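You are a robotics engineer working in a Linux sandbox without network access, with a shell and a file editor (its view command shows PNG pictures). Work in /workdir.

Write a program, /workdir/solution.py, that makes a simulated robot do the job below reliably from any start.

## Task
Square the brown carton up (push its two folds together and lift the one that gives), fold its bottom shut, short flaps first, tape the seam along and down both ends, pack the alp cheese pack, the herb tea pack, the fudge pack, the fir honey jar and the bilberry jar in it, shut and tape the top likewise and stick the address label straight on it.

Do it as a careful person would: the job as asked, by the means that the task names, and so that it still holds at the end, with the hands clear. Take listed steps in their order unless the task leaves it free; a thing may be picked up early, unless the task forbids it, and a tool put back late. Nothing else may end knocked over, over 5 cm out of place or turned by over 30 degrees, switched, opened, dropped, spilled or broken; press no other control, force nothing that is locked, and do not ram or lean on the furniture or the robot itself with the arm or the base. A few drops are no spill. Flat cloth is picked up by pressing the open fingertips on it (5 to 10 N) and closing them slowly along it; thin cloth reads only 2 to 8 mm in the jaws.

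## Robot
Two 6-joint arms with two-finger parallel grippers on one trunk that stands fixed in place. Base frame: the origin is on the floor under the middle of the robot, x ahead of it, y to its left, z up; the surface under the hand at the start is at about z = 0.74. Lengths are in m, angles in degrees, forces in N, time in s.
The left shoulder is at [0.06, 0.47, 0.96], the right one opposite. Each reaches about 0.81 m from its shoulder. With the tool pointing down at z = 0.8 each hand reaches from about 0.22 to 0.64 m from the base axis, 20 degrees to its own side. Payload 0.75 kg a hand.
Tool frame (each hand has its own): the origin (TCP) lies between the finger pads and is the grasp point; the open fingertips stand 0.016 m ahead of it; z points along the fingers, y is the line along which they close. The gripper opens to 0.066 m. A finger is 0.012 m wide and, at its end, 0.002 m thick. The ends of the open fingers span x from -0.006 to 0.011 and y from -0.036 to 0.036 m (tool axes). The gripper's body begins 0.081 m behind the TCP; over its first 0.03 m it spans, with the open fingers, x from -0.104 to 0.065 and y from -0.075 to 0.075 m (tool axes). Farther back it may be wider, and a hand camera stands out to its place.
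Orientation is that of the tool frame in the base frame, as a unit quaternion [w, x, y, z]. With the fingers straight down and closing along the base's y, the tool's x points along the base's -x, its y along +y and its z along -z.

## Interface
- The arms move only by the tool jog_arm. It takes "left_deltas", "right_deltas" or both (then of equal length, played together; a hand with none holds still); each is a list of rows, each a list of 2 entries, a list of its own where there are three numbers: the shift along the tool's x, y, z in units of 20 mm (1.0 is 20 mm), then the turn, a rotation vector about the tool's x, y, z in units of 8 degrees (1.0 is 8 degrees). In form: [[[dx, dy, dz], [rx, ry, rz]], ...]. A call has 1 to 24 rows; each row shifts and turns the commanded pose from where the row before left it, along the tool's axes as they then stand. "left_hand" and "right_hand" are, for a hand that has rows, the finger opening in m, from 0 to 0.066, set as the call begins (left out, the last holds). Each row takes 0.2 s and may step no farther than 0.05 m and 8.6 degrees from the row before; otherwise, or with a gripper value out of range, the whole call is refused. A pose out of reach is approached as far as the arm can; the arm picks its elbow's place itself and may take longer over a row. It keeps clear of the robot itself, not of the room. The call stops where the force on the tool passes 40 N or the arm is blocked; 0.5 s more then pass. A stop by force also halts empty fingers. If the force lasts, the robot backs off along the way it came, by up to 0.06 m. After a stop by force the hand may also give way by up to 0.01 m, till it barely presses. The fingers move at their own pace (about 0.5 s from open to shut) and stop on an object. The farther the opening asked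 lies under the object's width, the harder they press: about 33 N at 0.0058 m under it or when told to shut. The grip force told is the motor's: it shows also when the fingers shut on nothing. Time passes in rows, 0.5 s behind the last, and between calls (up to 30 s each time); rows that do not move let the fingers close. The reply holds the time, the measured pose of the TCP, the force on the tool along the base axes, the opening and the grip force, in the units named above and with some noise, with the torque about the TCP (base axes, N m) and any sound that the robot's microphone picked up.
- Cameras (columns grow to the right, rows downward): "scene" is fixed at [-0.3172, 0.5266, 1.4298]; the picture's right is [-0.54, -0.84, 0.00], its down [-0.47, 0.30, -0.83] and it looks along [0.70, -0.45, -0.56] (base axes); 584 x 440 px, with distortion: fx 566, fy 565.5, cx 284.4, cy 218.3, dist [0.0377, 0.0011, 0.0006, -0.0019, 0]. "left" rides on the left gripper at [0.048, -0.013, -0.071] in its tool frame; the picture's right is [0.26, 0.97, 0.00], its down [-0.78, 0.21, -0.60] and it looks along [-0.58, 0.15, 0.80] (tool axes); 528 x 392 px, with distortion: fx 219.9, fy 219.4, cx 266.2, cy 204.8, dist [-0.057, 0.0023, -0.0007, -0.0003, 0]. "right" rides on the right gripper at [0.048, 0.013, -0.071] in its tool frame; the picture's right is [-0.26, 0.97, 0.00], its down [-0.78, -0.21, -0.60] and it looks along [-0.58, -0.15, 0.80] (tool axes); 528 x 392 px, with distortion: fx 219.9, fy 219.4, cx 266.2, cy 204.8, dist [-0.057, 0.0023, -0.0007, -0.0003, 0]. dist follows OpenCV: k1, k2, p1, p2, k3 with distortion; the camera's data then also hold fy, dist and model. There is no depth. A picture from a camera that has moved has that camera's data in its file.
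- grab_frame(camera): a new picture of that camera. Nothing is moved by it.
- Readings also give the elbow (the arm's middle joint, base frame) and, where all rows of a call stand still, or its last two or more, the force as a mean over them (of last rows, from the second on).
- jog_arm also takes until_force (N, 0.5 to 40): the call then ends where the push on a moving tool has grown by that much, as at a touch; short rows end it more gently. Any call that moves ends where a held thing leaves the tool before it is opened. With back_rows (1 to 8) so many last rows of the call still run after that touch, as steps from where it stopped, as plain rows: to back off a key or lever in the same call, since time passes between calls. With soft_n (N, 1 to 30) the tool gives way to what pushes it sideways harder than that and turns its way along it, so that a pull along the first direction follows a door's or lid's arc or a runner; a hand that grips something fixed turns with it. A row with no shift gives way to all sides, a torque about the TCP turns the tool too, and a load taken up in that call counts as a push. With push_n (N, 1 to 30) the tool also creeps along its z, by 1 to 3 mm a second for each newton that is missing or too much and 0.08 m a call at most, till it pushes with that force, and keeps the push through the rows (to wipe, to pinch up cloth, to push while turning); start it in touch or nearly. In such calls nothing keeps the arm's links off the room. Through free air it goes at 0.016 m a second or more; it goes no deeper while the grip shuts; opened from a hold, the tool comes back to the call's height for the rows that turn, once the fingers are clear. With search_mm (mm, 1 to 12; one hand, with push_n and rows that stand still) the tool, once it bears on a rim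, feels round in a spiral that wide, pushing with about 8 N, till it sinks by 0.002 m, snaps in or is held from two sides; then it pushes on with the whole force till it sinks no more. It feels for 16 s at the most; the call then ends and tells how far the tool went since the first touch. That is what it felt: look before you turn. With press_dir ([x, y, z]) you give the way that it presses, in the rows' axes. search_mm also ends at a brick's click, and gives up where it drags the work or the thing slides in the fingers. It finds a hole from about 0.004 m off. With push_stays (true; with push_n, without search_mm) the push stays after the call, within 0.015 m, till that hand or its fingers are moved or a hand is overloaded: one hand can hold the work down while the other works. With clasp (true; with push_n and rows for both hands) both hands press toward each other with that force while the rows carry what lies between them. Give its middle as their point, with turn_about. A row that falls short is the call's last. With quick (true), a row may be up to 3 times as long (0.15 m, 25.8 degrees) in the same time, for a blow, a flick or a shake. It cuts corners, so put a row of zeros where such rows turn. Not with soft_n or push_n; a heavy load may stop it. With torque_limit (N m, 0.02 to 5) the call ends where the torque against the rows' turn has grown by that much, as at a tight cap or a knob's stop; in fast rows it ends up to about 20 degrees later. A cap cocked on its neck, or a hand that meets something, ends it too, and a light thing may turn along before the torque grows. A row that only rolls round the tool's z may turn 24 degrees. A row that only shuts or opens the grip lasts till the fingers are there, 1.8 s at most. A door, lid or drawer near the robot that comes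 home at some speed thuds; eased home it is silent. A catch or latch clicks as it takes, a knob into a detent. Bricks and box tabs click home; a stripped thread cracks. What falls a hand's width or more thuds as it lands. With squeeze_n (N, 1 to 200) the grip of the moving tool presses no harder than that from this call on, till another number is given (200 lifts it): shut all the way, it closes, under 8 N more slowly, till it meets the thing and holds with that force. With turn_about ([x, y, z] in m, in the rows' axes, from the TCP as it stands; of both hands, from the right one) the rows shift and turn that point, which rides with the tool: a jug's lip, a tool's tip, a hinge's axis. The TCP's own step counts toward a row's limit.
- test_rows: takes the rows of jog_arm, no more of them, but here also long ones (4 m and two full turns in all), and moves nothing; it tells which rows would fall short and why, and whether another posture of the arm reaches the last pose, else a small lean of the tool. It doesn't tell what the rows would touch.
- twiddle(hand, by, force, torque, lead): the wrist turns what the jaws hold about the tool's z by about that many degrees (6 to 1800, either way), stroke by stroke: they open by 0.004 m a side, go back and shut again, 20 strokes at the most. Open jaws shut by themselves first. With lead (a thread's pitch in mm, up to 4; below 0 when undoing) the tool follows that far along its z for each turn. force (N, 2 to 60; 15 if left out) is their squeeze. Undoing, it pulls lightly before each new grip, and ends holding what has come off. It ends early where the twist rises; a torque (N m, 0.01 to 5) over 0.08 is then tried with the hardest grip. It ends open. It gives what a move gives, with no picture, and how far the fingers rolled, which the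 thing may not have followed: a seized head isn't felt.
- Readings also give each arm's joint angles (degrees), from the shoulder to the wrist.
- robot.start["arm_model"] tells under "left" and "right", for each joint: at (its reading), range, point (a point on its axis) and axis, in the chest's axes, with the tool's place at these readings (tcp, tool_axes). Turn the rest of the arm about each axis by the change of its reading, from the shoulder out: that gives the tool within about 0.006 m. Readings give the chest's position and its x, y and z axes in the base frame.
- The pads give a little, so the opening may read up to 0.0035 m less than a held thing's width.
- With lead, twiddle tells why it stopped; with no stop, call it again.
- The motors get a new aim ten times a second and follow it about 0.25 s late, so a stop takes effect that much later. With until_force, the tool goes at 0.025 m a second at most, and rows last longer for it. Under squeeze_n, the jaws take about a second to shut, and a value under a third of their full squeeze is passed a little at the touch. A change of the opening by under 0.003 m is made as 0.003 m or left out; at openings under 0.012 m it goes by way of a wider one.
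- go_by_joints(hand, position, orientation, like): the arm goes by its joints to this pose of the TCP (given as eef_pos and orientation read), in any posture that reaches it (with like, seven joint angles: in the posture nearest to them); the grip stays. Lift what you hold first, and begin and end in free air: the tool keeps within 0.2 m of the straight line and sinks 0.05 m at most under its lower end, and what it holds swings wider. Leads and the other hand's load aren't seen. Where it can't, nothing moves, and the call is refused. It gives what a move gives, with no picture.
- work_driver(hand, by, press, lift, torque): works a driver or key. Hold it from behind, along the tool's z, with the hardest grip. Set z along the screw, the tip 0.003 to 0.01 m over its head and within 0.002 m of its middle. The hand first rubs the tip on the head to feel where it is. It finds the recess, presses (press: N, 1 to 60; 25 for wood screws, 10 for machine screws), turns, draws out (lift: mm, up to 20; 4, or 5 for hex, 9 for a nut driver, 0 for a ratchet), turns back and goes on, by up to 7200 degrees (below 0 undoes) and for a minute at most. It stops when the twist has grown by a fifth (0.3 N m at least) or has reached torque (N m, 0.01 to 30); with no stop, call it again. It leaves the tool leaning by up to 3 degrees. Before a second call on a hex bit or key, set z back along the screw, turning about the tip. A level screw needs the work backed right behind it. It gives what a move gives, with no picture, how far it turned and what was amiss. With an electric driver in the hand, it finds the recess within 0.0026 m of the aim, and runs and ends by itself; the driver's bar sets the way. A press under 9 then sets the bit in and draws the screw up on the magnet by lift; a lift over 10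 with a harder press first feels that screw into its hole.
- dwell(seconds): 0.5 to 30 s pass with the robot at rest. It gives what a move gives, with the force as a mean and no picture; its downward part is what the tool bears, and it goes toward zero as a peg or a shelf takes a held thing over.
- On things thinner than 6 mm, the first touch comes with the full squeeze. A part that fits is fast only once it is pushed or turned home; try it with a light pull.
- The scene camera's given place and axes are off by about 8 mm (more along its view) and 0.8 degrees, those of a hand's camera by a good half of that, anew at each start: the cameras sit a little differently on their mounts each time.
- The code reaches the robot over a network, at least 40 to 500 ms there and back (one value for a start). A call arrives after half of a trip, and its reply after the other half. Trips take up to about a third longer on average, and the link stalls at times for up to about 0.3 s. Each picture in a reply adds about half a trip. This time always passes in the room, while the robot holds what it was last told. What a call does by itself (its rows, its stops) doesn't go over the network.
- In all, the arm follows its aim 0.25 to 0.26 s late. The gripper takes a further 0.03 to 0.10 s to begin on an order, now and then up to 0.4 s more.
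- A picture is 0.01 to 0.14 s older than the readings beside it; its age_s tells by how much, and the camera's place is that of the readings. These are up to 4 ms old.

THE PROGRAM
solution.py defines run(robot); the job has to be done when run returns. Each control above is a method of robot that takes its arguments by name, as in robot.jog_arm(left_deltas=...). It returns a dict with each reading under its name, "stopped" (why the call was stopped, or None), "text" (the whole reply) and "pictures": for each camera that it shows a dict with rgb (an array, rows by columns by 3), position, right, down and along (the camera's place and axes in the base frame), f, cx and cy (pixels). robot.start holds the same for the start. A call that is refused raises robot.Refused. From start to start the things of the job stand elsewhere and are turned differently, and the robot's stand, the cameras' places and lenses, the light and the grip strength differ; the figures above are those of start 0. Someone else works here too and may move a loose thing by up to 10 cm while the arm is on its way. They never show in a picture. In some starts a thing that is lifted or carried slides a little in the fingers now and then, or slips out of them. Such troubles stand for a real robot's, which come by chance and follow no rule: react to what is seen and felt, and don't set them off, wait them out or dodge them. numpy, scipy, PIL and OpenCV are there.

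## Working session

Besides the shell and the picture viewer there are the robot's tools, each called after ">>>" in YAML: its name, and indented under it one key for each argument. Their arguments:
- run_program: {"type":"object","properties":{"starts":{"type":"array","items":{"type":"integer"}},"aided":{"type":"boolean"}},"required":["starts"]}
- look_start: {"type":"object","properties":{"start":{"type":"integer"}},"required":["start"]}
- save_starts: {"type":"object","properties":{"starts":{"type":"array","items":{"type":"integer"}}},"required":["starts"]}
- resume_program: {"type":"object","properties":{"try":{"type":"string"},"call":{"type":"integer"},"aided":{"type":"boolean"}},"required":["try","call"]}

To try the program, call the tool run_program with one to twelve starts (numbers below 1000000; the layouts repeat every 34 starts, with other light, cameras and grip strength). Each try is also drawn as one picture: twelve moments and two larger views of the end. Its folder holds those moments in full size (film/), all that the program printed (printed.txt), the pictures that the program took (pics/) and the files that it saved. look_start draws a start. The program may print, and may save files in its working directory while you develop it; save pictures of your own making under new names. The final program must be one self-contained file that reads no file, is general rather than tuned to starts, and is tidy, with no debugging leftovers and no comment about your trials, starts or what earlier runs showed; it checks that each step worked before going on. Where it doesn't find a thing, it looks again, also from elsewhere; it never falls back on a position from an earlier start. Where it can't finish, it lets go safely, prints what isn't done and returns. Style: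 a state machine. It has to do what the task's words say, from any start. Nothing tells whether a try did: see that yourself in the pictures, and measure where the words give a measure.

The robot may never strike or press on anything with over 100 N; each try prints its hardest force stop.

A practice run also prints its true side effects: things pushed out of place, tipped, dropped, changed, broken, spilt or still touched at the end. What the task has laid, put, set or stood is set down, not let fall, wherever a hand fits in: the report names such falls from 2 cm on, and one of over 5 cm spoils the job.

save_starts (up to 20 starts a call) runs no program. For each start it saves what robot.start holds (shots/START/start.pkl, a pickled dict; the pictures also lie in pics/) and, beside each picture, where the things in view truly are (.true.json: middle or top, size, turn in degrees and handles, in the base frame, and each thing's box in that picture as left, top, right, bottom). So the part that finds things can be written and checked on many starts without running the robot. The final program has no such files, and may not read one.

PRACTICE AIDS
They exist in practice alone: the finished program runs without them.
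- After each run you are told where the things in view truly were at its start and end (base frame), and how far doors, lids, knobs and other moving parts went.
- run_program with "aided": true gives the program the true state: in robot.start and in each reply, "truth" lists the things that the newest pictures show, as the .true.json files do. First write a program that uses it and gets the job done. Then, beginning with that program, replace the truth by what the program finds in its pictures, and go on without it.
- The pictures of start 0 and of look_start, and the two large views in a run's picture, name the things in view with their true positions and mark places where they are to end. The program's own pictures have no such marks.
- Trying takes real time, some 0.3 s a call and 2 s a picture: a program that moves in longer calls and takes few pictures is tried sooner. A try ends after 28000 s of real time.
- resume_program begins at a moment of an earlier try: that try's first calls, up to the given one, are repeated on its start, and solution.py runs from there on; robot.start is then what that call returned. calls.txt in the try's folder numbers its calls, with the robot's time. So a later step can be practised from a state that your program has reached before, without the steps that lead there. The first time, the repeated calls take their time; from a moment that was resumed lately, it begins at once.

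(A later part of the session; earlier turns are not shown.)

```bash
cd /workdir; cat src/p6_shut.py src/p8_label.py src/p9_job.py
```

```text
# ---------------------------------------------------------------- shutting and taping

FLAP_OPTIONS = list(itertools.product((0, -0.025, 0.025), (-0.1, 0.1, 0.35, 0.65), (-0.2, 0.05, 0.3, 0.55, 0.8), range(0, 360, 45)))


def fingertip_on(point, normal, axes):
    """The pose in which the shut fingertips just touch a board whose middle plane passes through a point."""
    return at_tip(point + (BOARD / 2 + np.abs(normal @ axes[:, :2]) @ (0.006, 0.002)) * normal, axes)


def long_stages(first, last):
    return [(angle, np.interp(angle, (-40, 0), (0.075, 0.055))) for angle in np.linspace(first - 4, last, 10)]


def flap_dislike(along, out, aside, _):
    return 4 * abs(along) + 0.5 * np.hypot(out, aside)


def gun_arc(place):
    """The hand's way up from the lying tape gun, round its nose while that still rests on the table."""
    return [shifted(gun_grip(place), ahead * heading(place[2]) + up * Z)
            for ahead, up in ((0, 0), (0.003, 0.03), (0.02, 0.09), (0.05, 0.15), (0.05, 0.25))]


def gun_turns():
    """The poses in which the tape gun is turned before it is tilted. Tipped past upright, it would swing in the jaws."""
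    return [pose((0.42, -0.33, 1.06), gun_grip((0, 0, yaw))[:3, :3]) for yaw in (-60, -118)]


class Shut(SetUp):
    """The steps that fold the flaps at the carton's upper end and tape them down."""

    swerve = 0.0            # how far beside the seam the roller is aimed, so that it runs on it

    def ways_to_push(self, arm, flap, stages):
        """The ranked ways for a hand to push a flap through stages: its angles, each with the radius that is pushed."""
        def way(*option):
            hands = self.finger_way(arm, flap, stages, *option)
            return [shifted(hands[0], 0.04 * Z)] + hands[::3]

        others = [block for k, block in enumerate(self.carton.panel_blocks[:8]) if k != 4 + flap]
        return self.ranked(arm, way, FLAP_OPTIONS, self.blocks(carton=False) + others, flap_dislike, gap=0)

    def push_flaps(self, flaps, stages, force, hold, chosen=None):
        """Pushes two facing flaps at once, so that the pushes cancel, and holds them while their creases set."""
        body, inward = self.body, np.sign(stages[-1][0] - stages[0][0])

        def away(arm, stage):
            return inward * self.carton.normal(flaps[arm], stage[0])

        chosen = chosen or self.choose_pair(*(self.ways_to_push(arm, flaps[arm], stages) for arm in self.arms), (0, 0),
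                                            lambda left, right: 25 * abs(left[0] - right[0]))
        ways = {arm: self.finger_way(arm, flaps[arm], stages, *option) for arm, option in chosen.items()}
        self.approach({arm: shifted(way[0], 0.015 * away(arm, stages[0])) for arm, way in ways.items()},
                      dict.fromkeys(ways, 0), dict.fromkeys(ways, 0.04 * Z), self.confirm_carton)
        body.move({arm: way[:-2] for arm, way in ways.items()}, step=0.01, rest=0)
        body.move({arm: way[-2:] for arm, way in ways.items()}, step=0.01, rest=hold,
                  push={arm: -force * away(arm, stages[-1]) for arm in ways})
        say('held', true_box(), [((a.where - a.target)[:3, 3] * 1000).round() for a in self.arms])
        body.move({arm: way[-2:3:-1] for arm, way in ways.items()}, step=0.015, rest=0, push=dict.fromkeys(ways, 0 * Z))
        body.move({arm: shifted(arm.target, 0.05 * Z) for arm in ways})

    def finger_way(self, arm, flap, stages, along, out, aside, roll):
        """The shut hand behind a flap at each stage, leaning outward and toward its own shoulder."""
        carton, inward = self.carton, np.sign(stages[-1][0] - stages[0][0])
        outward, crease = carton.outward(flap), carton.outward(flap + 1)
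        lean = out * outward + aside * crease * np.sign(crease @ (arm.shoulder - carton.frame[:3, 3]))
        return [fingertip_on(carton.on_flap(flap, angle, radius, along), inward * carton.normal(flap, angle),
                             axes_from(-Z - lean * np.interp(angle, (90, 140), (1, 0.6)), carton.outward(roll / 90)))
                for angle, radius in stages]

    def fold_short_flaps(self):
        """Folds them in far past level, since they spring back by two fifths. The goods limit that at the top."""
        self.inspect(0.025)
        enough = 62 if self.upright else 83
        for deepest in (134, 140, None) if self.upright else (150, 157, None):
            angles = self.carton.upper[::2]
            if min(angles) >= enough:
                return
            if deepest is None:
                raise Trouble("the short flaps don't stay down")
            stages = [(angle, np.interp(angle, (-20, 10, 90, 115), (0.075, 0.06, 0.06, 0.042)))
                      for angle in np.linspace(min(angles) - 6, deepest, 10)]
            self.push_flaps({self.left: 0, self.right: 2}, stages, 2, 12)
            self.carton.upper[::2], self.carton.shear = 0.59 * deepest, 90
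            self.inspect(flaps=(8, 5, 8, 5), search=np.arange(60, 94, 2))

    def fold_long_flaps(self):
        self.inspect()
        for last in False, False, True:
            angles = self.carton.upper[1::2]
            if min(angles) > 46:
                return
            if last:
                raise Trouble("the long flaps don't stay down")
            self.push_flaps({self.left: 3, self.right: 1}, long_stages(min(angles), 91), 7, 12)
            self.carton.upper[:] = 90, 54, 90, 54
            self.inspect(flaps=(1, 8, 1, 8))

    def hold_gun(self, held):
        """Notes how the tape gun sits in the right hand, or that it has left it."""
        self.held = held
        self.right.hold(*() if held is None else (held, GUN_BALLS, GUN_WEIGHT, 96))
        self.right.push_point = FINGERTIP * Z if held is None else carry(held, ROLLER)

    def lose_gun(self):
        """Notes that the tape gun has slipped out of the hand, to be sought below it."""
        frame = self.right.where @ self.held
        self.gun.place = vec(*frame[:2, 3], azimuth(frame[:3, 0]))
        self.loose.append(self.gun)
        self.hold_gun(None)

    def fetch_gun(self):
        if self.held is not None:
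            return
        self.take_gun(180)
        self.loose.remove(self.gun)
        self.hold_gun(gun_in_hand())
        self.body.move({self.right: gun_arc(self.gun.place)[1:]}, step=0.015, rest=5, squeeze_n=14)
        self.body.move({self.right: gun_turns()}, step=0.02, rest=0, squeeze_n=200)

    def return_gun(self):
        if self.upright:
            self.gun.place = self.gun_home
        right, arc = self.right, gun_arc(self.gun.place)
        self.travel({right: gun_turns()[-1]})
        self.body.move({right: [gun_turns()[0], arc[-1]]}, step=0.02, rest=0)
        self.body.move({right: arc[-2::-1]}, step=0.01, rest=3)
        self.hold_gun(None)
        self.loose.append(self.gun)
        self.leave_gun()

    def check_tape(self):
        views = self.inspect(0.02, 8)
        self.look(carry(self.carton.frame, (END, 0, 0.02)), 0.25, {self.left: (100, 120, 140)}, elevations=(30, 40))
        self.look(carry(self.carton.frame, (-END, 0, 0.02)), 0.25, {self.right: (-80, -60, -40)}, elevations=(30, 40))
        return "peel_label" if self.upright else None

    def roller(self, along, up, tilt):
        return self.carton.frame @ shifted(roller_at(along, up, tilt), self.swerve * Y) @ np.linalg.inv(self.held)

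    def sight_gun(self):
        """Sees the tape gun and the carton together, so that the roller comes down right on the seam."""
        point, seam = carry(self.carton.frame, (-0.14, 0, 0.08)), azimuth(self.carton.frame[:3, 0])
        views = self.look(point, 0.3, {self.left: seam - vec(90, 75, 60)}, elevations=(40, 50, 60))
        views += self.look(point, 0.3, {self.left: seam - vec(20, 0, -15)}, elevations=(40, 50, 60))[:1]
        self.find_carton(views, 0.006, 3, 1, (1, 4, 1, 4))

        def held(values):
            return nudge(values[3:]) @ gun_in_hand(values[0], (values[1], 0, values[2]))

        result = fit(views, lambda values: placed(self.right.where @ held(values), GUN), "anything",
                     np.r_[GUN_DROOP, np.zeros(8)], (6, 0.012, 0.006, 0.002, 0.002, 0.002, 1, 1, 1), 0.03,
                     hiders=np.concatenate([self.carton.shape, self.hiders(self.gun)]))
        say('gun', result.values, round(result.support, 2), result.marks, true_gun(self))
        if result.support < 0.15:
            raise Trouble("the tape gun does not show in the hand")
        self.hold_gun(held(result.values))

    def sweep(self, stages):
        """The balls that the right arm fills as the roller goes through some stages."""
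        centres, radii = self.right.balls(self.right.joints([self.roller(*stage) for stage in stages])[0])
        return centres.reshape(1, -1, 3), np.tile(radii, len(stages))

    def press_down(self, hands, gap, force, other):
        """The left hand comes down on the carton's top in the easiest of some poses, given in the carton's frame."""
        left, frame = self.left, self.carton.frame
        goal = frame @ self.choose(left, lambda hand: [shifted(frame @ hand, 0.06 * Z), frame @ hand], zip(hands),
                                   self.blocks(carton=False), gap=gap, other=other)[0]
        self.approach({left: shifted(goal, 0.008 * Z)}, {left: gap}, {left: 0.06 * Z}, step=0.01)
        self.body.move({left: shifted(goal, 0.003 * Z)}, rows=4, rest=2, push={left: -force * Z})

    def lift_left(self):
        left = self.left
        self.body.move({left: shifted(left.where, 0.02 * Z) @ pose(-0.04 * Z)}, step=0.01, push={left: 0 * Z})

    def roll(self, stages, force, step=0.006, rest=1):
        """Leads the roller through stages (along, up, tilt), pushing along and up with the two forces given."""
        right, axes = self.right, self.carton.frame[:3, :3]
        self.body.move({right: [self.roller(*stage) for stage in stages]}, step=step, turn=3, rest=rest,
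                       push={right: axes @ (force[0], 0, force[1])})
        aside = within(self.carton.frame, carry(right.where, right.push_point))[1]
        self.swerve = np.clip(self.swerve - 0.6 * aside, -0.015, 0.015)
        heard = self.body.sounds[:]; self.body.sounds.clear(); self.snap('scene'); say(np.round(stages[-1], 3), true_gun(self), heard)

    def tape(self):
        """Holds the long flaps down and draws the tape up the far end, along the seam and down the near end."""
        body, left, right = self.body, self.left, self.right
        wall, top = WALL, ROLLER_RADIUS
        if self.held is None:
            return "fetch_gun"
        self.swerve = 0.0
        self.travel({right: self.roller(-wall - 0.04, -0.02, 0)})
        self.sight_gun()
        self.press_down([at_tip(vec(0.08, 0, TOP), axes_from(-Z - lean * X, Y) @ spin(Z, roll))
                         for lean in (0.55, 0.4) for roll in ROLLS], OPEN, 11, self.sweep([(-0.045, top, 8)]))
        self.roll([(-wall - 0.012, -LEG, -3)], (0, 0), 0.012)
        body.trim(right)
        self.roll([(-wall, -LEG, -3)], (3, 0), 0.003, 3)
        self.roll([(-wall, 0, 0)], (3, 0))
        self.roll([(-wall, top + 0.004, 2)], (0, 0), 0.003)
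        body.trim(right, tolerance=0.004)
        self.roll([(-END + 0.002, top + 0.004, 4)], (0, 0), 0.004)
        self.roll([(-END + 0.006, top, 5)], (0, -9), 0.002)
        self.roll([(-0.085, top, 8)], (0, -9))
        self.roll([(-0.045, top, 8)], (0, -9))
        self.lift_left()
        self.carton.upper[:] = 90
        self.press_down([at_tip(vec(0, -0.066, TOP), leaning(lean, toward) @ spin(Z, roll))
                         for lean, toward in ((42, -65), (48, -75)) for roll in ROLLS], 0, 11,
                        self.sweep([(-0.045, top, 8), (0.02, top, 20), (0.07, top, 32)]))
        for along, tilt in (0.02, 20), (0.07, 32), (END - 0.004, 48):
            self.roll([(along, top, tilt)], (0, -9))
        self.roll([(END + 0.007, top + 0.002, 54), (wall + 0.002, top, 58), (wall + 0.005, 0.005, 60),
                   (wall + 0.003, -0.002, 63)], (0, 0), 0.004)
        for up in -0.01, -0.035, -LEG:
            self.roll([(wall, up, 63)], (-3, 0), 0.005)
        self.roll([(wall + 0.015, -LEG, 58), (wall + 0.03, -0.04, 50), (wall + 0.04, -0.01, 40)], (0, 0), 0.008)
        self.roll([(wall + 0.035, 0.02, 32), (wall + 0.02, 0.05, 25), (wall - 0.01, 0.08, 20)], (0, 0), 0.012)
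        self.lift_left()


# ---------------------------------------------------------------- labelling

PINCH = vec(-0.046, 0.019, 0)       # where the label is taken, near the corner that stands out from the feeder
LABEL_PLACE = pose((0, 0.04, TOP))
LABEL_BALLS = vec(*itertools.product((-0.03, 0.03), (-0.015, 0.015), (-0.01,), (0.04,)))


def pinching(yaw, pitch, roll):
    """The right hand at the label's corner, in the label's frame."""
    return at_tip(PINCH, spin(Z, yaw) @ spin(Y, pitch) @ axes_from(X, Z) @ spin(Z, roll))


class Label(Pack):
    """The steps that bring the address label from its feeder onto the carton."""

    pinch = None            # the hand's yaw, pitch and roll on the label, while it holds that

    def peel_label(self):
        body, right, label = self.body, self.right, self.label
        self.find_thing(label, arm=right)
        frame = label.frame @ pose(FEEDER * Z)

        def way(*option):
            grip = frame @ pinching(*option)
            return [shifted(grip, -0.035 * heading(label.place[2] + option[0])), grip] + [
                shifted(grip, frame[:3, :3] @ (ahead, 0, up))
                for ahead, up in ((0, 0.01), (0.003, 0.025), (0.01, 0.045), (0.025, 0.07), (0.04, 0.1), (0.04, 0.16))]

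        def dislike(yaw, pitch, roll):
            laying = self.carton.frame @ LABEL_PLACE @ pinching(yaw, pitch - 15, roll)
            return abs(yaw + 65) / 40 + (pitch - 35) / 20 + 9 * (right.joints(laying)[1] < 5)

        pinch = self.choose(right, way, itertools.product((-65, -50, -80, -35), (35, 45), ROLLS), self.blocks(label), dislike, gap=0.03)
        say('pinch', pinch)
        poses = way(*pinch)
        self.approach({right: poses[0]}, {right: 0.03}, {right: 0.06 * Z}, lambda: self.confirm_thing(label))
        body.trim(right)
        body.move({right: poses[1]}, step=0.008)
        body.grip(right, 0)
        self.snap('right')
        body.move({right: poses[2:]}, step=0.008)
        self.pinch = pinch
        right.hold(np.linalg.inv(pinching(*pinch)), LABEL_BALLS, 0, 60)
        say('label', self.snap('right') and true_label(self))

    def stick_label(self):
        body, left, right = self.body, self.left, self.right
        self.inspect(0.02, 1)
        yaw, pitch, roll = self.pinch
        frame = self.carton.frame @ LABEL_PLACE
        hand = frame @ pinching(yaw, pitch - 15, roll)
        self.travel({right: shifted(hand, 0.1 * Z)})
        self.look(frame[:3, 3] + 0.05 * Z, 0.25, {left: range(90, 181, 15)}, elevations=(50, 65))
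        say('above', true_label(self))
        self.confirm_carton()
        body.move({right: shifted(hand, 0.06 * Z)})
        body.trim(right)
        body.move({right: shifted(hand, 0.006 * Z)}, step=0.006)
        say('down', self.snap('left') and true_label(self))
        right.hold()
        self.press_down([LABEL_PLACE @ at_tip(0.035 * X, leaning(lean, toward) @ spin(Z, roll))
                         for lean in (35, 25) for toward in (-60, -30) for roll in ROLLS], 0, 8, right.balls(right.aim))
        body.grip(right, 0.012)
        self.pinch = None
        back = -frame[:3, :3] @ heading(yaw)
        body.move({right: [shifted(hand, 0.008 * Z + 0.015 * back), shifted(hand, 0.008 * Z + 0.06 * back),
                           shifted(hand, 0.05 * Z + 0.1 * back)]}, step=0.006)
        say('free', self.snap('right') and true_label(self))
        self.lift_left()

    def rub_label(self):
        """Smooths the label down, from its middle out to its ends and corners, and checks how it lies."""
        body, left = self.body, self.left
        frame = self.carton.frame @ LABEL_PLACE
        self.travel({self.right: RESTING})
        self.press_down([LABEL_PLACE @ at_tip(0 * X, leaning(lean, toward) @ spin(Z, roll))
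                         for lean in (35, 25) for toward in (-60, -30) for roll in ROLLS], 0, 5, self.right.balls(RESTING))
        strokes = [(-0.045, 0), (-0.045, 0.026), (0.045, 0.026), (0.045, -0.026), (-0.045, -0.026)]
        body.move({left: [shifted(left.target, frame[:3, :3] @ (x, y, 0)) for x, y in strokes]}, step=0.008)
        self.lift_left()
        self.look_round(frame[:3, 3], 0.25)
        say('end', true_label(self))


# ---------------------------------------------------------------- the state machine

# Each state is a method, which may name the state to go on with. Otherwise the next one in this table follows.
STATES = {
    "survey": "find the things on the table",
    "make_room": "make room for squaring",
    "square": "square the carton up",
    "true_up": "make its walls stay square",
    "stand_up": "stand it on end",
    "fold_short_flaps": "fold the short flaps",
    "tuck": "bring a long flap over the short ones",
    "fold_long_flaps": "fold the long flaps",
    "fetch_gun": "take up the tape gun",
    "tape": "tape the seam",
    "return_gun": "put the tape gun back",
    "check_tape": "check the tape",
    "turn_over": "turn the carton over",
    "align": "place it for packing",
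    "splay": "open its top",
    "pick": "take up the goods",
    "put": "pack the goods",
    "peel_label": "peel the label off",
    "stick_label": "stick the label on",
    "rub_label": "smooth the label down",
    "rest": "take the hands clear",
}
TRIES = 4


class Job(Label):
    def __init__(self, robot):
        super().__init__(robot)
        self.state = "survey"
        self.failures = Counter()

    def step(self):
        """Runs one state. After trouble the hands withdraw, and the state looks afresh and tries again."""
        order = [*STATES, "done"]
        try:
            self.state = getattr(self, self.state)() or order[order.index(self.state) + 1]
        except (Trouble, self.robot.Refused) as trouble:
            print(f"While trying to {STATES[self.state]}: {trouble}.")
            say('TROUBLE', [(f.name, f.lineno) for f in traceback.extract_tb(trouble.__traceback__)][1:4])
            stage = self.state, self.upright, self.packed
            self.failures[stage] += 1
            self.withdraw()
            if self.failures[stage] >= TRIES:
                self.give_up()

    def withdraw(self):
        """Notes what has left the hands, lets go of all that they aren't meant to hold, and backs them off."""
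        body = self.body
        if self.taken and not self.holds_thing():
            self.lose_thing()
        if self.held is not None and not self.holds_gun():
            self.lose_gun()
        for arm in self.arms:
            gaps = {} if len(arm.load) or arm.gap > 0.02 else {arm: min(body.opening(arm) + 0.015, OPEN)}
            for back, up in (0.04, 0.04), (0, 0.05), (0.04, 0), (0, 0):
                goal = shifted(arm.where, up * Z) @ pose(-back * Z)
                with suppress(Trouble, self.robot.Refused):
                    body.move({arm: arm.where}, rows=2, rest=2, push={arm: 0 * Z}, gaps=gaps)
                    body.move({arm: goal}, step=0.012)
                    break

    def rest(self):
        self.travel({arm: RESTING for arm in self.arms}, {arm: OPEN for arm in self.arms})

    def give_up(self):
        print(f"Giving up. Not done: {STATES[self.state]}, and all that follows it.")
        self.state = "done"
```

```bash
cd /workdir; cat src/p7_pack.py; cat tools/ed.py tools/log.sh; cat tools/off.py
```

```text
# ---------------------------------------------------------------- turning over and packing

CLASP = 13
TURNING = vec(0.37, -0.03, 0.97)
FLOOR = -HINGES[0] + BOARD / 2
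# Where the goods go: along and across the seam, and their turn. They stand staggered, which leaves room for the fingers.
SLOTS = {"alp cheese pack": (-0.066, -0.024, 0), "herb tea pack": (0.07, -0.031, 90), "fudge pack": (0.006, 0.034, 90),
         "fir honey jar": (-0.062, 0.044, 0), "bilberry jar": (0.07, 0.05, 0)}
TILTS = range(-36, 37, 6)


def clasping(frame, arm, pitch, height, back, swing, roll):
    """The open hand with one of the carton's upright corners between its fingertips."""
    slant = (52 if arm.name == "left" else 45) + swing
    outward, across = heading(-slant), heading(90 - slant)
    point = vec(END, -SIDE, height) + (back - OPEN / 2 * sin(2 * slant)) * outward + OPEN / 2 * cos(2 * slant) * across
    axes = spin(across, pitch) @ axes_from(-outward, -across) @ spin(Z, roll)
    return frame @ pose(axes=spin(Z, 90 + 90 * arm.mirror)) @ at_tip(point, axes)


def diagonal(frame):
    """The direction from the corner that the right hand clasps to that of the left."""
    return frame[:3, :3] @ unit(vec(END, -SIDE, 0))


def gripping(thing, tilt):
    """The hand across a thing, in that thing's frame."""
    return pose((thing.high[2] - 0.011) * Z, spin(Y, tilt) @ DOWN) @ pose(-0.009 * Z)


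def wedge(across, aside, roll):
    """The open hand in the carton's frame, one fingertip on the far short flap, the other finger's back on the near one."""
    axes = axes_from(-Z - 0.58 * X + aside * Y, X - 0.58 * Z)
    return at_tip(vec(-0.051, across, HINGES[0] - 0.005) + OPEN / 2 * axes[:, 1], axes @ spin(Z, roll))


def turns_of(thing):
    """The turns that leave a thing's outline as it is."""
    return (0, 180) if len(thing.yaws) > 1 else range(0, 360, 15)


class Pack(Shut):
    """The steps from the taped bottom to the filled carton."""

    packed = 0              # how many of the goods are in it
    taken = None            # the thing in the left hand
    tilt = 0                # how the hand leans over it

    def lead_clasped(self, legs, height):
        """Clasps two corners of the carton, leads it along some legs and lets go.

        Each leg is a list of the carton's frames, each with the share of its full slope that a hand has there.
        """
        body, stages = self.body, [stage for leg in legs for stage in leg]

        def hand(arm, stage, pitch, *option, back=0.0):
            return clasping(stage[0], arm, pitch * stage[1], height, back, *option)

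        def ranking(arm):
            return self.ranked(arm, lambda *option: [hand(arm, stages[0], *option, back=0.05)]
                               + [hand(arm, stage, *option) for stage in stages] + [hand(arm, stages[-1], *option, back=0.05)],
                               itertools.product((35, 22, 48), (0, -8, 8), ROLLS),
                               self.blocks(carton=False), lambda pitch, swing, _: abs(pitch - 35) / 50 + abs(swing) / 20, gap=OPEN)

        def hands(leg, back=0.0):
            return {arm: [hand(arm, stage, *option, back=back) for stage in leg] for arm, option in chosen.items()}

        def squeeze(stage, force):
            return {arm: arm.mirror * force * diagonal(stage[0]) for arm in self.arms}

        chosen = self.choose_pair(*map(ranking, self.arms), (OPEN, OPEN), lambda left, right: abs(left[0] - right[0]) / 50)
        starts = {arm: way[0] for arm, way in hands(stages[:1], 0.02).items()}
        self.approach(starts, dict.fromkeys(starts, OPEN), {arm: -0.04 * start[:3, 2] for arm, start in starts.items()},
                      self.confirm_carton)
        body.move(hands(stages[:1]), rows=8, rest=2, push=squeeze(stages[0], CLASP))
        for leg in legs:
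            slack = sum((arm.where - arm.target)[:3, 3] @ unit(arm.push) for arm in self.arms)
            say('slack', round(slack, 4), true_box())
            if slack > 0.014:
                raise Trouble("the carton is not between the hands")
            body.move(hands(leg), step=0.015, turn=5, push=squeeze(leg[-1], CLASP))
        body.move(hands(stages[-1:], 0.005), rows=6, push=squeeze(stages[-1], 0))
        body.move(hands(stages[-1:], 0.05), step=0.015)

    def shift_carton(self, goal):
        """Slides the carton, whose walls must be braced by its flaps, to another place."""
        start = self.carton.frame
        frames = between(shifted(start, 0.004 * Z), shifted(goal, 0.004 * Z), np.linspace(0, 1, 5))
        self.lead_clasped([[(start, -1)] + [(frame, -1) for frame in frames] + [(shifted(goal, -0.003 * Z), -1)]], 0.015)
        self.carton.frame = goal

    def turning_place(self):
        """A point on the table round which the carton can turn without meeting anything."""
        points = vec(*itertools.product(np.arange(35, 45) / 100, np.arange(-10, 9) / 100, [TABLE + 0.005]))
        clear = np.min([block.distance(points) for block in self.blocks(carton=False)], 0) - np.hypot(END, SIDE)
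        return points[np.argmin(np.linalg.norm(points[:, :2] - (0.37, -0.02), axis=1) + 3 * np.maximum(0.025 - clear, 0)
                                + 9 * np.maximum(self.edge + 0.08 - points[:, 0], 0)), :2]

    def turn_over(self):
        """Lifts the carton by two opposite corners and turns it about the line between them."""
        self.inspect(0.02, 2)
        start, end = self.carton.frame, vec(*self.turning_place(), TABLE + SITTING)
        middle, yaw = TURNING + (end - TURNING) * (0.6, 0.6, 0), 90 - azimuth(diagonal(start))
        rising = [(pose(start[:3, 3] + (middle - start[:3, 3]) * (k * k, k * k, k), spin(Z, yaw * k * k) @ start[:3, :3]), k / 2 - 1)
                  for k in np.linspace(0, 1, 5)]
        turning = [(pose(middle, spin(Y, angle) @ rising[-1][0][:3, :3]), -cos(angle) / 2) for angle in range(15, 181, 15)]
        axes = turning[-1][0][:3, :3]
        sinking = [(pose(end + (middle - end) * (k * k, k * k, k) - 0.002 * Z, axes), 1 - k / 2) for k in (0.7, 0.4, 0.1, 0)]
        self.lead_clasped([rising[:2], rising[2:], turning, sinking], -0.02)
        self.carton = Carton(pose(end, axes @ spin(X, 180)), lower=np.full(4, 90.0))
        self.upright = True

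    def align(self):
        """Draws the open carton round by a flap, to where it is to be packed and taped."""
        for _ in range(3):
            self.inspect(0.02)
            start, goal = self.carton.frame, self.work_place()
            if np.linalg.norm((start - goal)[:2, 3]) < 0.012 and abs(turn_between(start, goal)[2]) < 5:
                return
            turned = pose(start[:3, 3] + 0.3 * (goal - start)[:3, 3], goal[:3, :3])
            self.carry_carton([start, *between(shifted(start, 0.002 * Z), shifted(turned, 0.002 * Z), np.linspace(0, 1, 6)), goal, goal])
            self.carton.frame = goal
        raise Trouble("the carton does not stay where it is put")

    def splay(self):
        """Bends the top flaps outward, out of the hand's way."""
        for first, flaps in (1, {self.left: 3, self.right: 1}), (0, {self.left: 0, self.right: 2}):
            angles = self.carton.upper[first::2]
            if max(angles) > -30:
                self.push_flaps(flaps, [(angle, 0.068) for angle in np.linspace(max(angles) + 4, -88, 10)], 1, 10)
                self.carton.upper[first::2] = -50
        self.inspect(flaps=10)
        if max(self.carton.upper) > -30:
            raise Trouble("a flap still stands in the way")

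    def slot(self, thing, turn=0, skew=0):
        """The frame in which a thing is let go in the carton. It may be skewed, to stand on one edge."""
        along, across, yaw = SLOTS[thing.name]
        rest = pose((along, across, FLOOR + 0.02 + thing.high[1] * abs(sin(skew))), spin(Z, yaw + turn) @ spin(X, skew))
        return self.carton.frame @ rest @ pose(-0.02 * Z)

    def ways_in(self, thing, tilt):
        """The ranked ways to put a thing into its slot. The flaps give way, so they count as splayed farther."""
        def way(turn, skew):
            return [shifted(self.slot(thing, turn, skew) @ gripping(thing, tilt), up * Z) for up in (0.125, 0.05, 0.004)]

        blocks = replace(self.carton, upper=self.carton.upper - 15).panel_blocks[:8]
        blocks += [Block.spanning(other.low, other.high, self.slot(other)) for other in self.goods[:self.packed]]
        return self.ranked(self.left, way, itertools.product(turns_of(thing), (0, -6, 6, -12, 12)), blocks,
                           lambda _, skew: abs(skew) / 30, gap=2 * thing.high[1] + 0.008, touching=self.taken is thing)

    def pick(self):
        """Takes up the next of the goods, at a tilt that also suits its slot."""
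        body, left = self.body, self.left
        if self.taken:
            return
        thing = self.goods[self.packed]
        self.find_thing(thing, arm=left)

        def putting_cost(tilt):
            try:
                return self.ways_in(thing, tilt)[0][0]
            except Trouble:
                return np.inf

        def way(turn, tilt):
            return [shifted(thing.frame @ pose(axes=spin(Z, turn)) @ gripping(thing, tilt), up * Z) for up in (0.06, 0)]

        costs = {tilt: putting_cost(tilt) for tilt in TILTS}
        blocks = self.blocks(thing, carton=False) + replace(self.carton, upper=self.carton.upper - 15).blocks
        turn, self.tilt = self.choose(left, way, itertools.product(turns_of(thing), TILTS), blocks,
                                      lambda _, tilt: costs[tilt] + abs(tilt) / 100, gap=OPEN, touching=False)
        say(thing.name, turn, self.tilt, round(costs[self.tilt], 2))
        above, goal = way(turn, self.tilt)
        self.approach({left: goal}, {left: OPEN}, {left: 0.06 * Z}, lambda: self.confirm_thing(thing), 0.012)
        body.grip(left, 0, squeeze_n=thing.squeeze)
        body.stay(left, rows=3)
        self.hold_thing(thing)
        self.check_grip()
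        body.move({left: shifted(above, 0.02 * Z)}, step=0.012)

    def hold_thing(self, thing):
        """Notes that the left hand holds a thing, or nothing any more."""
        self.taken = thing
        if thing is None:
            return self.left.hold()
        held, reach = np.linalg.inv(gripping(thing, self.tilt)), thing.high[0] - thing.high[1]
        self.left.hold(held, vec(*[(x, 0, thing.high[2] / 2, 0.031) for x in (-reach, 0, reach)]), 1.5, 40)
        self.loose.remove(thing)

    def holds_thing(self):
        say('opening', self.body.opening(self.left), self.body.force(self.left))
        return abs(self.body.opening(self.left) - 2 * self.taken.high[1] + 0.001) < 0.005

    def check_grip(self):
        if not self.holds_thing():
            raise Trouble(f"the {self.taken.name} is not in the hand")

    def lose_thing(self):
        """Notes that the thing has slipped out of the hand, to be sought below it."""
        self.taken.place[:2] = self.left.tip[:2]
        self.loose.append(self.taken)
        self.hold_thing(None)

    def put(self):
        """Sets the thing in the left hand down in its slot."""
        body, left, thing = self.body, self.left, self.taken
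        if thing is None:
            return self.after_packing()
        self.check_grip()
        self.inspect(flaps=3)
        goal = shifted(self.slot(thing, *self.ways_in(thing, self.tilt)[0][1]) @ gripping(thing, self.tilt), 0.004 * Z)
        self.approach({left: shifted(goal, 0.062 * Z)}, {}, {left: 0.06 * Z}, self.confirm_carton)
        self.check_grip()
        body.trim(left)
        body.move({left: goal}, step=0.008, rest=2)
        say('lag', ((left.where - left.target)[:3, 3] * 1000).round(), body.force(left))
        if (left.where - left.target)[2, 3] > 0.009:
            raise Trouble(f"the {thing.name} does not go down into its slot")
        self.check_grip()
        body.grip(left, 2 * thing.high[1] + 0.008, squeeze_n=200)
        self.hold_thing(None)
        self.packed += 1
        body.move({left: shifted(left.target, 0.11 * Z)}, step=0.015)
        say('put', thing.name, true_thing(self, thing))
        return self.after_packing()

    def after_packing(self):
        return "pick" if self.packed < len(self.goods) else "fold_short_flaps"

    def tuck(self):
        """Holds both short flaps down with the open left hand while the right one brings a long flap over them."""
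        body, left, right = self.body, self.left, self.right
        self.inspect(flaps=10)
        if max(self.carton.upper[1::2]) > 35 or min(self.carton.upper[::2]) >= 83:
            return
        frame, stages = self.carton.frame, long_stages(self.carton.upper[1], 84)

        def way(*option):
            return [shifted(frame @ wedge(*option), up * Z) for up in (0.07, 0, 0, 0, 0)]

        blocks = self.blocks(carton=False) + [replace(self.carton, upper=self.carton.upper - 15).panel_blocks[k] for k in (0, 3, 7)]
        wedges = self.ranked(left, way, itertools.product((-0.033, -0.024), (0.2, 0.35), ROLLS), blocks, gap=OPEN)
        chosen = self.choose_pair(wedges, self.ways_to_push(right, 1, stages), (OPEN, 0))
        self.approach({left: way(*chosen[left])[1]}, {left: OPEN}, {left: 0.07 * Z}, self.confirm_carton, 0.008)
        body.stay(left, rows=2, push={left: -3 * Z})
        say('wedge', self.snap('scene') and true_box())
        self.carton.upper[::2] = 95
        self.push_flaps({right: 1}, stages, 2, 10, {right: chosen[right]})
        body.move({left: shifted(left.target, 0.08 * Z)}, step=0.012, push={left: 0 * Z})
        self.carton.upper[:3] = 87, 48, 87
        return "tuck"
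def rep(f,a,b):
    f='/workdir/src/'+f; s=open(f).read(); assert s.count(a)==1,(f,s.count(a),a[:60]); open(f,'w').write(s.replace(a,b))
def between(f,a,z,b):
    f='/workdir/src/'+f; s=open(f).read(); assert s.count(a)==1,(f,s.count(a),a[:60]); i=s.index(a); j=s.index(z,i+1) if z else len(s); open(f,'w').write(s[:i]+b+s[j:])
#!/bin/bash
# usage: log.sh [run-number] [tail lines]
cd /workdir; n=${1:-$(ls runs | tail -1 | cut -c1-3)}; [ "$n" = "-" ] && n=$(ls runs | tail -1 | cut -c1-3)
for d in runs/${n}_*; do echo "## $d"; grep -v '^\s*$' $d/printed.txt | tail -${2:-40} | cut -c1-${3:-230}; done
"""offline access to a run's pictures"""
import sys,glob,json,pickle,time,os
exec(''.join(open(f).read() for f in sorted(glob.glob('/workdir/src/p[0-9]_*.py'))))
np.set_printoptions(precision=3,suppress=True,linewidth=220)
def rawpic(f):
    d=json.load(open(f[:-4]+'.json')); d['rgb']=cv2.imread(f)[...,::-1].copy(); return d
class Rig:
    def __init__(s,run):
        s.dir=f'/workdir/runs/{run}'; s.shots=pickle.load(open(s.dir+'/shots.pkl','rb'))
        files=sorted((f for f in glob.glob(s.dir+'/pics/*.png') if not os.path.basename(f).startswith('000_')),key=lambda f:int(os.path.basename(f).split('_')[0]))
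        s.files=files[len(files)-len(s.shots):]
        s.arms=[Arm('left'),Arm('right')]; s.cams=[Camera('left',s.arms[0]),Camera('right',s.arms[1]),Camera('scene')]
        s.truth={t['name']:t for e in s.shots for t in e['truth'] or []}
    def view(s,k):
        e=s.shots[k]
        for a,q,l in zip(s.arms,e['read'],e['load']): a.read=q; a.load=l
        v=View([c for c in s.cams if c.name==e['cam']][0],rawpic(s.files[k]),s.arms,e['gap']); v.truth={t['name']:t for t in e['truth'] or []}; v.n=e['n']; return v
def flat_true(T):
    c=T['brown carton']; a=c['yaw']+90; return np.r_[(vec(*c['centre'])-0.085*heading(a+90))[:2],a]
def draw(v,shapes,colour=None,col=(255,0,255)):
    im=v.rgb[...,::-1].copy()
    if colour: im=(im*(0.35+0.65*v.likeness(colour)[...,None])).astype(np.uint8)
    im[(v.open==0)&(np.indices(v.open.shape).sum(0)%4==0)]=(160,60,0)
    for sh in shapes:
        f,p,w=rim_marks(sh,0.006); loc=placed(np.linalg.inv(v.frame()),sh); P=np.einsum('nk,nkj->nj',p,loc[f]); u=v.pixels(P)
        ok=(P[:,2]>0.02)&(first_hit(loc,v.rays(u))>P[:,2]-0.006)
        for x,y in u[ok]:
            if 0<=x<im.shape[1]-1 and 0<=y<im.shape[0]-1: cv2.circle(im,(int(round(x*8)),int(round(y*8))),7,col,-1,cv2.LINE_AA,3)
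    return im
def sheet(ims,cols,scale=0.6,name='/workdir/tmp/m.png'):
    w,h=int(528*scale),int(392*scale); ims=[cv2.resize(i,(w,h),interpolation=cv2.INTER_AREA) for i in ims]; ims+=[ims[0]*0]*(-len(ims)%cols)
    cv2.imwrite(name,np.vstack([np.hstack(ims[i:i+cols]) for i in range(0,len(ims),cols)]))
def survey(st):
    cal=pickle.load(open('/workdir/tmp/cal.pkl','rb'))[st]; r=Rig(f'044_start{st}')
    for a,o in zip(r.arms,cal[0]): a.offsets=o
    for c,(k,t) in zip(r.cams,cal[1]): c.correction,c.table_colour=k,t
    r.V=[r.view(k) for k in range(len(r.shots))]; r.flat=cal[2]; r.fix=on_table(*cal[2])@np.linalg.inv(on_table(*flat_true(r.truth))); return r
def crop(v,shapes,centre,size=0.2,out=380,colour=None):
    loc=within(v.frame(),centre); u=v.pixels(loc); k=out/(2*size*v.focus[0]/np.linalg.norm(loc)); M=np.array([[k,0,out/2-k*u[0]],[0,k,out/2-k*u[1]]])
    im=v.rgb[...,::-1]
    if colour: im=(im*(0.35+0.65*v.likeness(colour)[...,None])).astype(np.uint8)
    im=cv2.warpAffine(np.ascontiguousarray(im),M,(out,out),flags=cv2.INTER_CUBIC)
    for sh in shapes:
        f,p,w=rim_marks(sh,size/35); L=placed(np.linalg.inv(v.frame()),sh); P=np.einsum('nk,nkj->nj',p,L[f]); q=v.pixels(P)
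        ok=(P[:,2]>0.02)&(first_hit(L,v.rays(q))>P[:,2]-0.004)
        for x,y in np.clip(q[ok]*k+M[:,2],-99,9999): cv2.circle(im,(int(x*8),int(y*8)),7,(255,255,0),-1,cv2.LINE_AA,3)
    return im
def tiles(ims,cols,name='/workdir/tmp/m.png'):
    ims=list(ims)+[ims[0]*0]*(-len(ims)%cols); cv2.imwrite(name,np.vstack([np.hstack(ims[i:i+cols]) for i in range(0,len(ims),cols)]))
def nearest(V,p,n):
    def cost(v):
        loc=within(v.frame(),p); return np.linalg.norm(loc)/v.focus[0]*220+9*(v.sample(v.open,v.pixels(loc)[None])[0]<.9 or loc[2]<0)+0.2*np.linalg.norm(loc[:2])/np.linalg.norm(loc)
    return sorted(V,key=cost)[:n]
import types
def fake(st,cls):
    sys.path.insert(0,'/workdir/tools'); import layouts as LY
    L=pickle.load(open('/workdir/tmp/lay.pkl','rb'))[st]; T={**L['T'],**LY.layout(st)}; c=cls(types.SimpleNamespace(start=pickle.load(open(f'/workdir/shots/{st}/start.pkl','rb'))))
    o,_,_,a=LY.carton(T); c.flat=np.r_[o,a]; c.loose=[]; c.missing=[]
    for g in c.goods+[c.gun,c.label]:
        t=T.get(g.name if g is not c.gun else 'red tape gun')
        if not t: c.missing.append(g.name); continue
        F=on_table(*t['centre'][:2],t['yaw']+90*(g is c.label))
        if g is c.gun: F=F@pose((0.141,-0.051,0))
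        g.place=np.r_[F[:2,3],wrap(azimuth(F[:3,0]))]; c.loose.append(g)
    foot=T['leaflet']['centre'][0]-0.115 if 'leaflet' in T else 0.66
    c.edge=foot-0.42; c.fixed=[Block.spanning((0,-0.36,-0.1),(0.2,0.36,0.31),pose((foot-0.01,0,TABLE),spin(Y,22)))]
    if L['leaflet'] is not None: c.edge=L['edge']; c.fixed[0].frame=L['leaflet']
    if c.gun.place is None: c.gun.place=c.flat+(0.18,-0.34,0); c.gun.place[2]=0; c.loose.append(c.gun)
    c.gun_home=c.gun.place
    for a in c.arms: a.aim=RESTING.copy()
    return c
class _Load(pickle.Unpickler):
    def persistent_load(s,name): return None if name=='tap' else globals()[name]
def snap(run,n): return _Load(open(f'/workdir/runs/{run}/snap_{n}.pkl','rb')).load()
def say(*a): print(' '.join(' '.join(map(str,a)).split()).replace('[ ','[').replace('. ',' ').replace('.]',']'))
def rig(run):
    r=Rig(run); ex=pickle.load(open(r.dir+'/extra.pkl','rb'))
    for a,o in zip(r.arms,ex['offsets']): a.offsets=o
    for c,(k,t) in zip(r.cams,ex['cams']): c.correction,c.table_colour=k,t
    r.fits=ex['fits']; r.upto=lambda n,k=3:[r.view(i) for i in [i for i,e in enumerate(r.shots) if e['n']<=n][-k:]]; return r
```

```bash
cd /workdir; ls runs | tail -5; tools/log.sh 067 70 260; ls runs/067_start4
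```

```text
063_start4
064_start4
065_start4
066_start4
067_start4
calls.txt
extra.pkl
film
film.png
log.pkl
pics
printed.txt
shots.pkl
snap_508.pkl
snap_533.pkl
snap_537.pkl
snap_556.pkl
snap_570.pkl
snap_627.pkl
snap_633.pkl
snap_643.pkl
snap_660.pkl
snap_681.pkl
snap_692.pkl
snap_693.pkl
solution.pybash: tools/log.sh: Permission denied
```

```bash
cd /workdir; chmod +x tools/*.sh; tools/log.sh 067 70 260
```

```text
## runs/067_start4
[508 789s] tuck
[512 791s] box [0.364 -0.005 0.798] az 150 sh 90 [77 -47 75 -43] sup 0.91 | true [0.358 -0.009 0.797] az 149 up 1.00 bT-46 bW91 fT-45 lB90 lT74 lW89 rT73 rW89
[512 791s] dict_values([(-0.024, 0.35, 180), (0, 0.65, -0.2, 0)]) 0.97
[516 795s] confirm carton [-0 0] 0.83 295
[521 801s] wedge [0.358 -0.009 0.797] az 149 up 1.00 bB90 bW91 fB90 fT-46 lT106 rB90 rT101 rW89
[525 805s] confirm carton [-0.001 -0.001] 0.88 350
[530 816s] held [0.358 -0.009 0.797] az 149 up 1.00 bB90 bT89 bW91 fB90 fT-48 lT108 rB90 rT103 rW89 [array([-1., 3., -7]), array([1., 0., -3])]
[533 822s] tuck
[537 825s] box [0.363 -0.007 0.798] az 150 sh 90 [89 49 89 -43] sup 0.93 | true [0.358 -0.009 0.797] az 149 up 1.00 bB90 bT47 bW91 fT-45 lB90 lT87 lW89 rT88 rW89
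[537 825s] fold_long_flaps
[541 826s] box [0.363 -0.007 0.798] az 150 sh 90 [90 49 89 -43] sup 0.90 | true [0.358 -0.009 0.797] az 149 up 1.00 bB90 bT47 bW91 fT-45 lB90 lT87 lW89 rT88 rW89
[541 826s] dict_values([(0, 0.35, 0.3, 135), (0, 0.35, -0.2, 315)]) 1.07
[545 834s] confirm carton [-0 0.001] 0.89 400
[550 845s] held [0.358 -0.01 0.797] az 149 up 1.00 bT90 bW91 fT90 lT90 lW89 rT90 rW89 [array([4., 4., -0]), array([-2., -2., -1])]
[556 851s] box [0.364 -0.007 0.798] az 149 sh 90 [90 52 90 51] sup 0.94 | true [0.358 -0.01 0.797] az 149 up 1.00 bB90 bT51 bW91 fT50 lT88 lW89 rB90 rT88
[556 851s] fetch_gun
[559 854s] thing tape gun [0.625 -0.362 2.385] [0.7 0.87] ([0.47, -0.317, 0.769], 3.0)
[564 861s] confirm tape gun [0.001 -0.001] 0.82 470
[570 877s] tape
[577 885s] box [0.364 -0.005 0.798] az 149 sh 91 [90 52 90 51] sup 0.92 | true [0.358 -0.01 0.797] az 149 up 1.00 bB90 bT51 bW91 fT50 lT88 lW89 rB90 rT88 rW89
[577 885s] gun [48.578 -0.001 -0.001 -0 -0 -0 -0.311 -0.016 0.118] 0.74 288 true [-181 -1 -7] own [-179 -0 -14] axis [0.02 1 -0.03] box [358 -10 797] 149 up 1.000 [50, 51] F [2 4 -5] [5 -4 -2]
[584 895s] [-0.148 -0.06 -3 ] true [-148 2 -54] own [-147 0 -59] axis [0.01 1 -0 ] box [358 -10 797] 149 up 1.000 [90, 90] F [-1 -0 -2] [-7 5 18] []
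[588 899s] [-0.136 -0.06 -3 ] true [-138 7 -65] own [-133 7 -69] axis [0.01 1 0.01] box [358 -10 797] 149 up 1.000 [90, 90] F [-7 -7 -4] [-6 6 18] rip ['rip']
[590 902s] [-0.136 0 0 ] true [-137 -1 -5] own [-132 -1 -9] axis [0.01 1 0 ] box [358 -10 797] 149 up 1.000 [90, 90] F [-4 -0 -8] [-7 4 17] snap, rip ['snap, rip']
[592 905s] [-0.136 0.016 2 ] true [-140 -2 11] own [-135 -3 7] axis [-0.01 1 -0 ] box [358 -10 797] 149 up 1.000 [90, 90] F [-2 -1 -7] [-7 5 16] []
[595 908s] [-0.122 0.016 4 ] true [-125 1 21] own [-122 -0 16] axis [-0 1 -0.01] box [358 -10 797] 149 up 1.000 [90, 90] F [-3 -8 -2] [-7 4 16] []
[597 910s] [-0.118 0.012 5 ] true [-136 18 1] own [-132 18 -4] axis [-0.02 1 0.04] box [358 -10 797] 149 up 1.000 [90, 90] F [-5 -4 -1] [-6 4 18] rip ['rip']
[599 912s] [-0.085 0.012 8 ] true [-133 13 -7] own [-114 14 -13] axis [-0.03 1 0.07] box [358 -10 797] 149 up 1.000 [90, 90] F [-8 -4 -5] [-3 3 17] []
[601 915s] [-0.045 0.012 8 ] true [-132 14 -3] own [-93 13 -17] axis [-0.05 0.99 0.11] box [358 -10 797] 149 up 1.000 [90, 90] F [-13 -8 -4] [-1 2 20] []
[610 935s] [0.02 0.012 20 ] true [-56 52 15] own [13 0 -2] axis [0.1 0.97 0.21] box [321 21 797] 152 up 1.000 [90, 90] F [-2 6 1] [2 -1 15] []
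[612 939s] [0.07 0.012 32 ] true [2 48 15] own [66 -0 -6] axis [0.15 0.97 0.18] box [321 21 797] 152 up 1.000 [90, 90] F [-4 6 -1] [3 -2 17] snap ['snap']
[614 943s] [0.12 0.012 48 ] true [59 45 15] own [118 -3 -11] axis [0.19 0.97 0.13] box [321 21 797] 152 up 1.000 [90, 90] F [-5 6 -1] [2 -2 17] []
[616 948s] [0.138 -0.002 63 ] true [88 50 15] own [128 -3 7] axis [0.21 0.97 0.12] box [321 21 797] 152 up 1.000 [90, 90] F [-7 8 -4] [3 -2 17] []
[618 950s] [0.136 -0.01 63 ] true [70 56 16] own [111 3 4] axis [0.21 0.97 0.15] box [321 21 797] 152 up 1.000 [90, 90] F [8 -9 -3] [3 -2 17] []
[620 952s] [0.136 -0.035 63 ] true [65 57 15] own [107 -1 -5] axis [0.23 0.96 0.16] box [321 21 797] 152 up 1.000 [90, 90] F [-0 1 2] [2 -1 17] []
[622 954s] [0.136 -0.06 63 ] true [58 62 13] own [105 -1 -23] axis [0.26 0.95 0.17] box [321 21 797] 152 up 1.000 [90, 90] F [1 -2 4] [2 -1 18] []
[624 958s] [0.176 -0.01 40 ] true [111 79 15] own [161 0 -14] axis [0.26 0.92 0.29] box [321 21 797] 152 up 1.000 [90, 90] F [3 -4 -4] [2 -2 16] []
[626 962s] [0.126 0.08 20 ] true [77 39 76] own [124 -6 70] axis [0.08 0.99 0.15] box [321 21 797] 152 up 1.000 [90, 90] F [1 -4 -5] [1 -2 17] []
[627 964s] return_gun
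[633 984s] check_tape
[637 988s] box [0.333 0.02 0.798] az 152 sh 94 [88 89 89 90] sup 0.67 | true [0.321 0.021 0.797] az 151 up 1.00 bT90 bW91 fT90 lT90 lW89 rT90 rW89
[643 995s] peel_label
[647 1002s] thing address label [0.267 -0.483 -31.259] [0.87 0.86] ([0.265, -0.484, 0.815], -121.0)
[647 1002s] pinch (-65, 35, 0)
[652 1009s] confirm address label [-0 0.001] 0.69 126
[660 1022s] label [-222 466 85] yaw -13 {'size': [0.076, 0.114, 0.0], 'tilt': 48, 'foot_top_z': [0.897, 0.985]} []
[660 1022s] stick_label
[663 1025s] box [0.324 0.024 0.798] az 151 sh 92 [88 89 89 90] sup 0.81 | true [0.321 0.021 0.797] az 151 up 1.00 bT90 bW91 fT90 lT90 lW89 rT90
[668 1037s] above [1 44 72] yaw -5 {'size': [0.076, 0.114, 0.0], 'tilt': 36, 'foot_top_z': [0.895, 0.962]} []
[671 1037s] confirm carton [0.001 0.001] 0.63 378
[674 1041s] down [2 37 6] yaw -1 {'size': [0.076, 0.114, 0.0], 'tilt': 0, 'foot_top_z': [0.855, 0.869]} []
[680 1055s] free [1 37 -2] yaw -1 {'size': [0.076, 0.114, 0.0], 'tilt': 0, 'foot_top_z': [0.855, 0.856]} []
[681 1057s] rub_label
[692 1082s] end [1 36 -1] yaw -0 {'size': [0.076, 0.114, 0.0], 'tilt': 0, 'foot_top_z': [0.855, 0.856]} []
[692 1082s] rest
[693 1085s] end
calls 693 real 641s cpu 12s
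```

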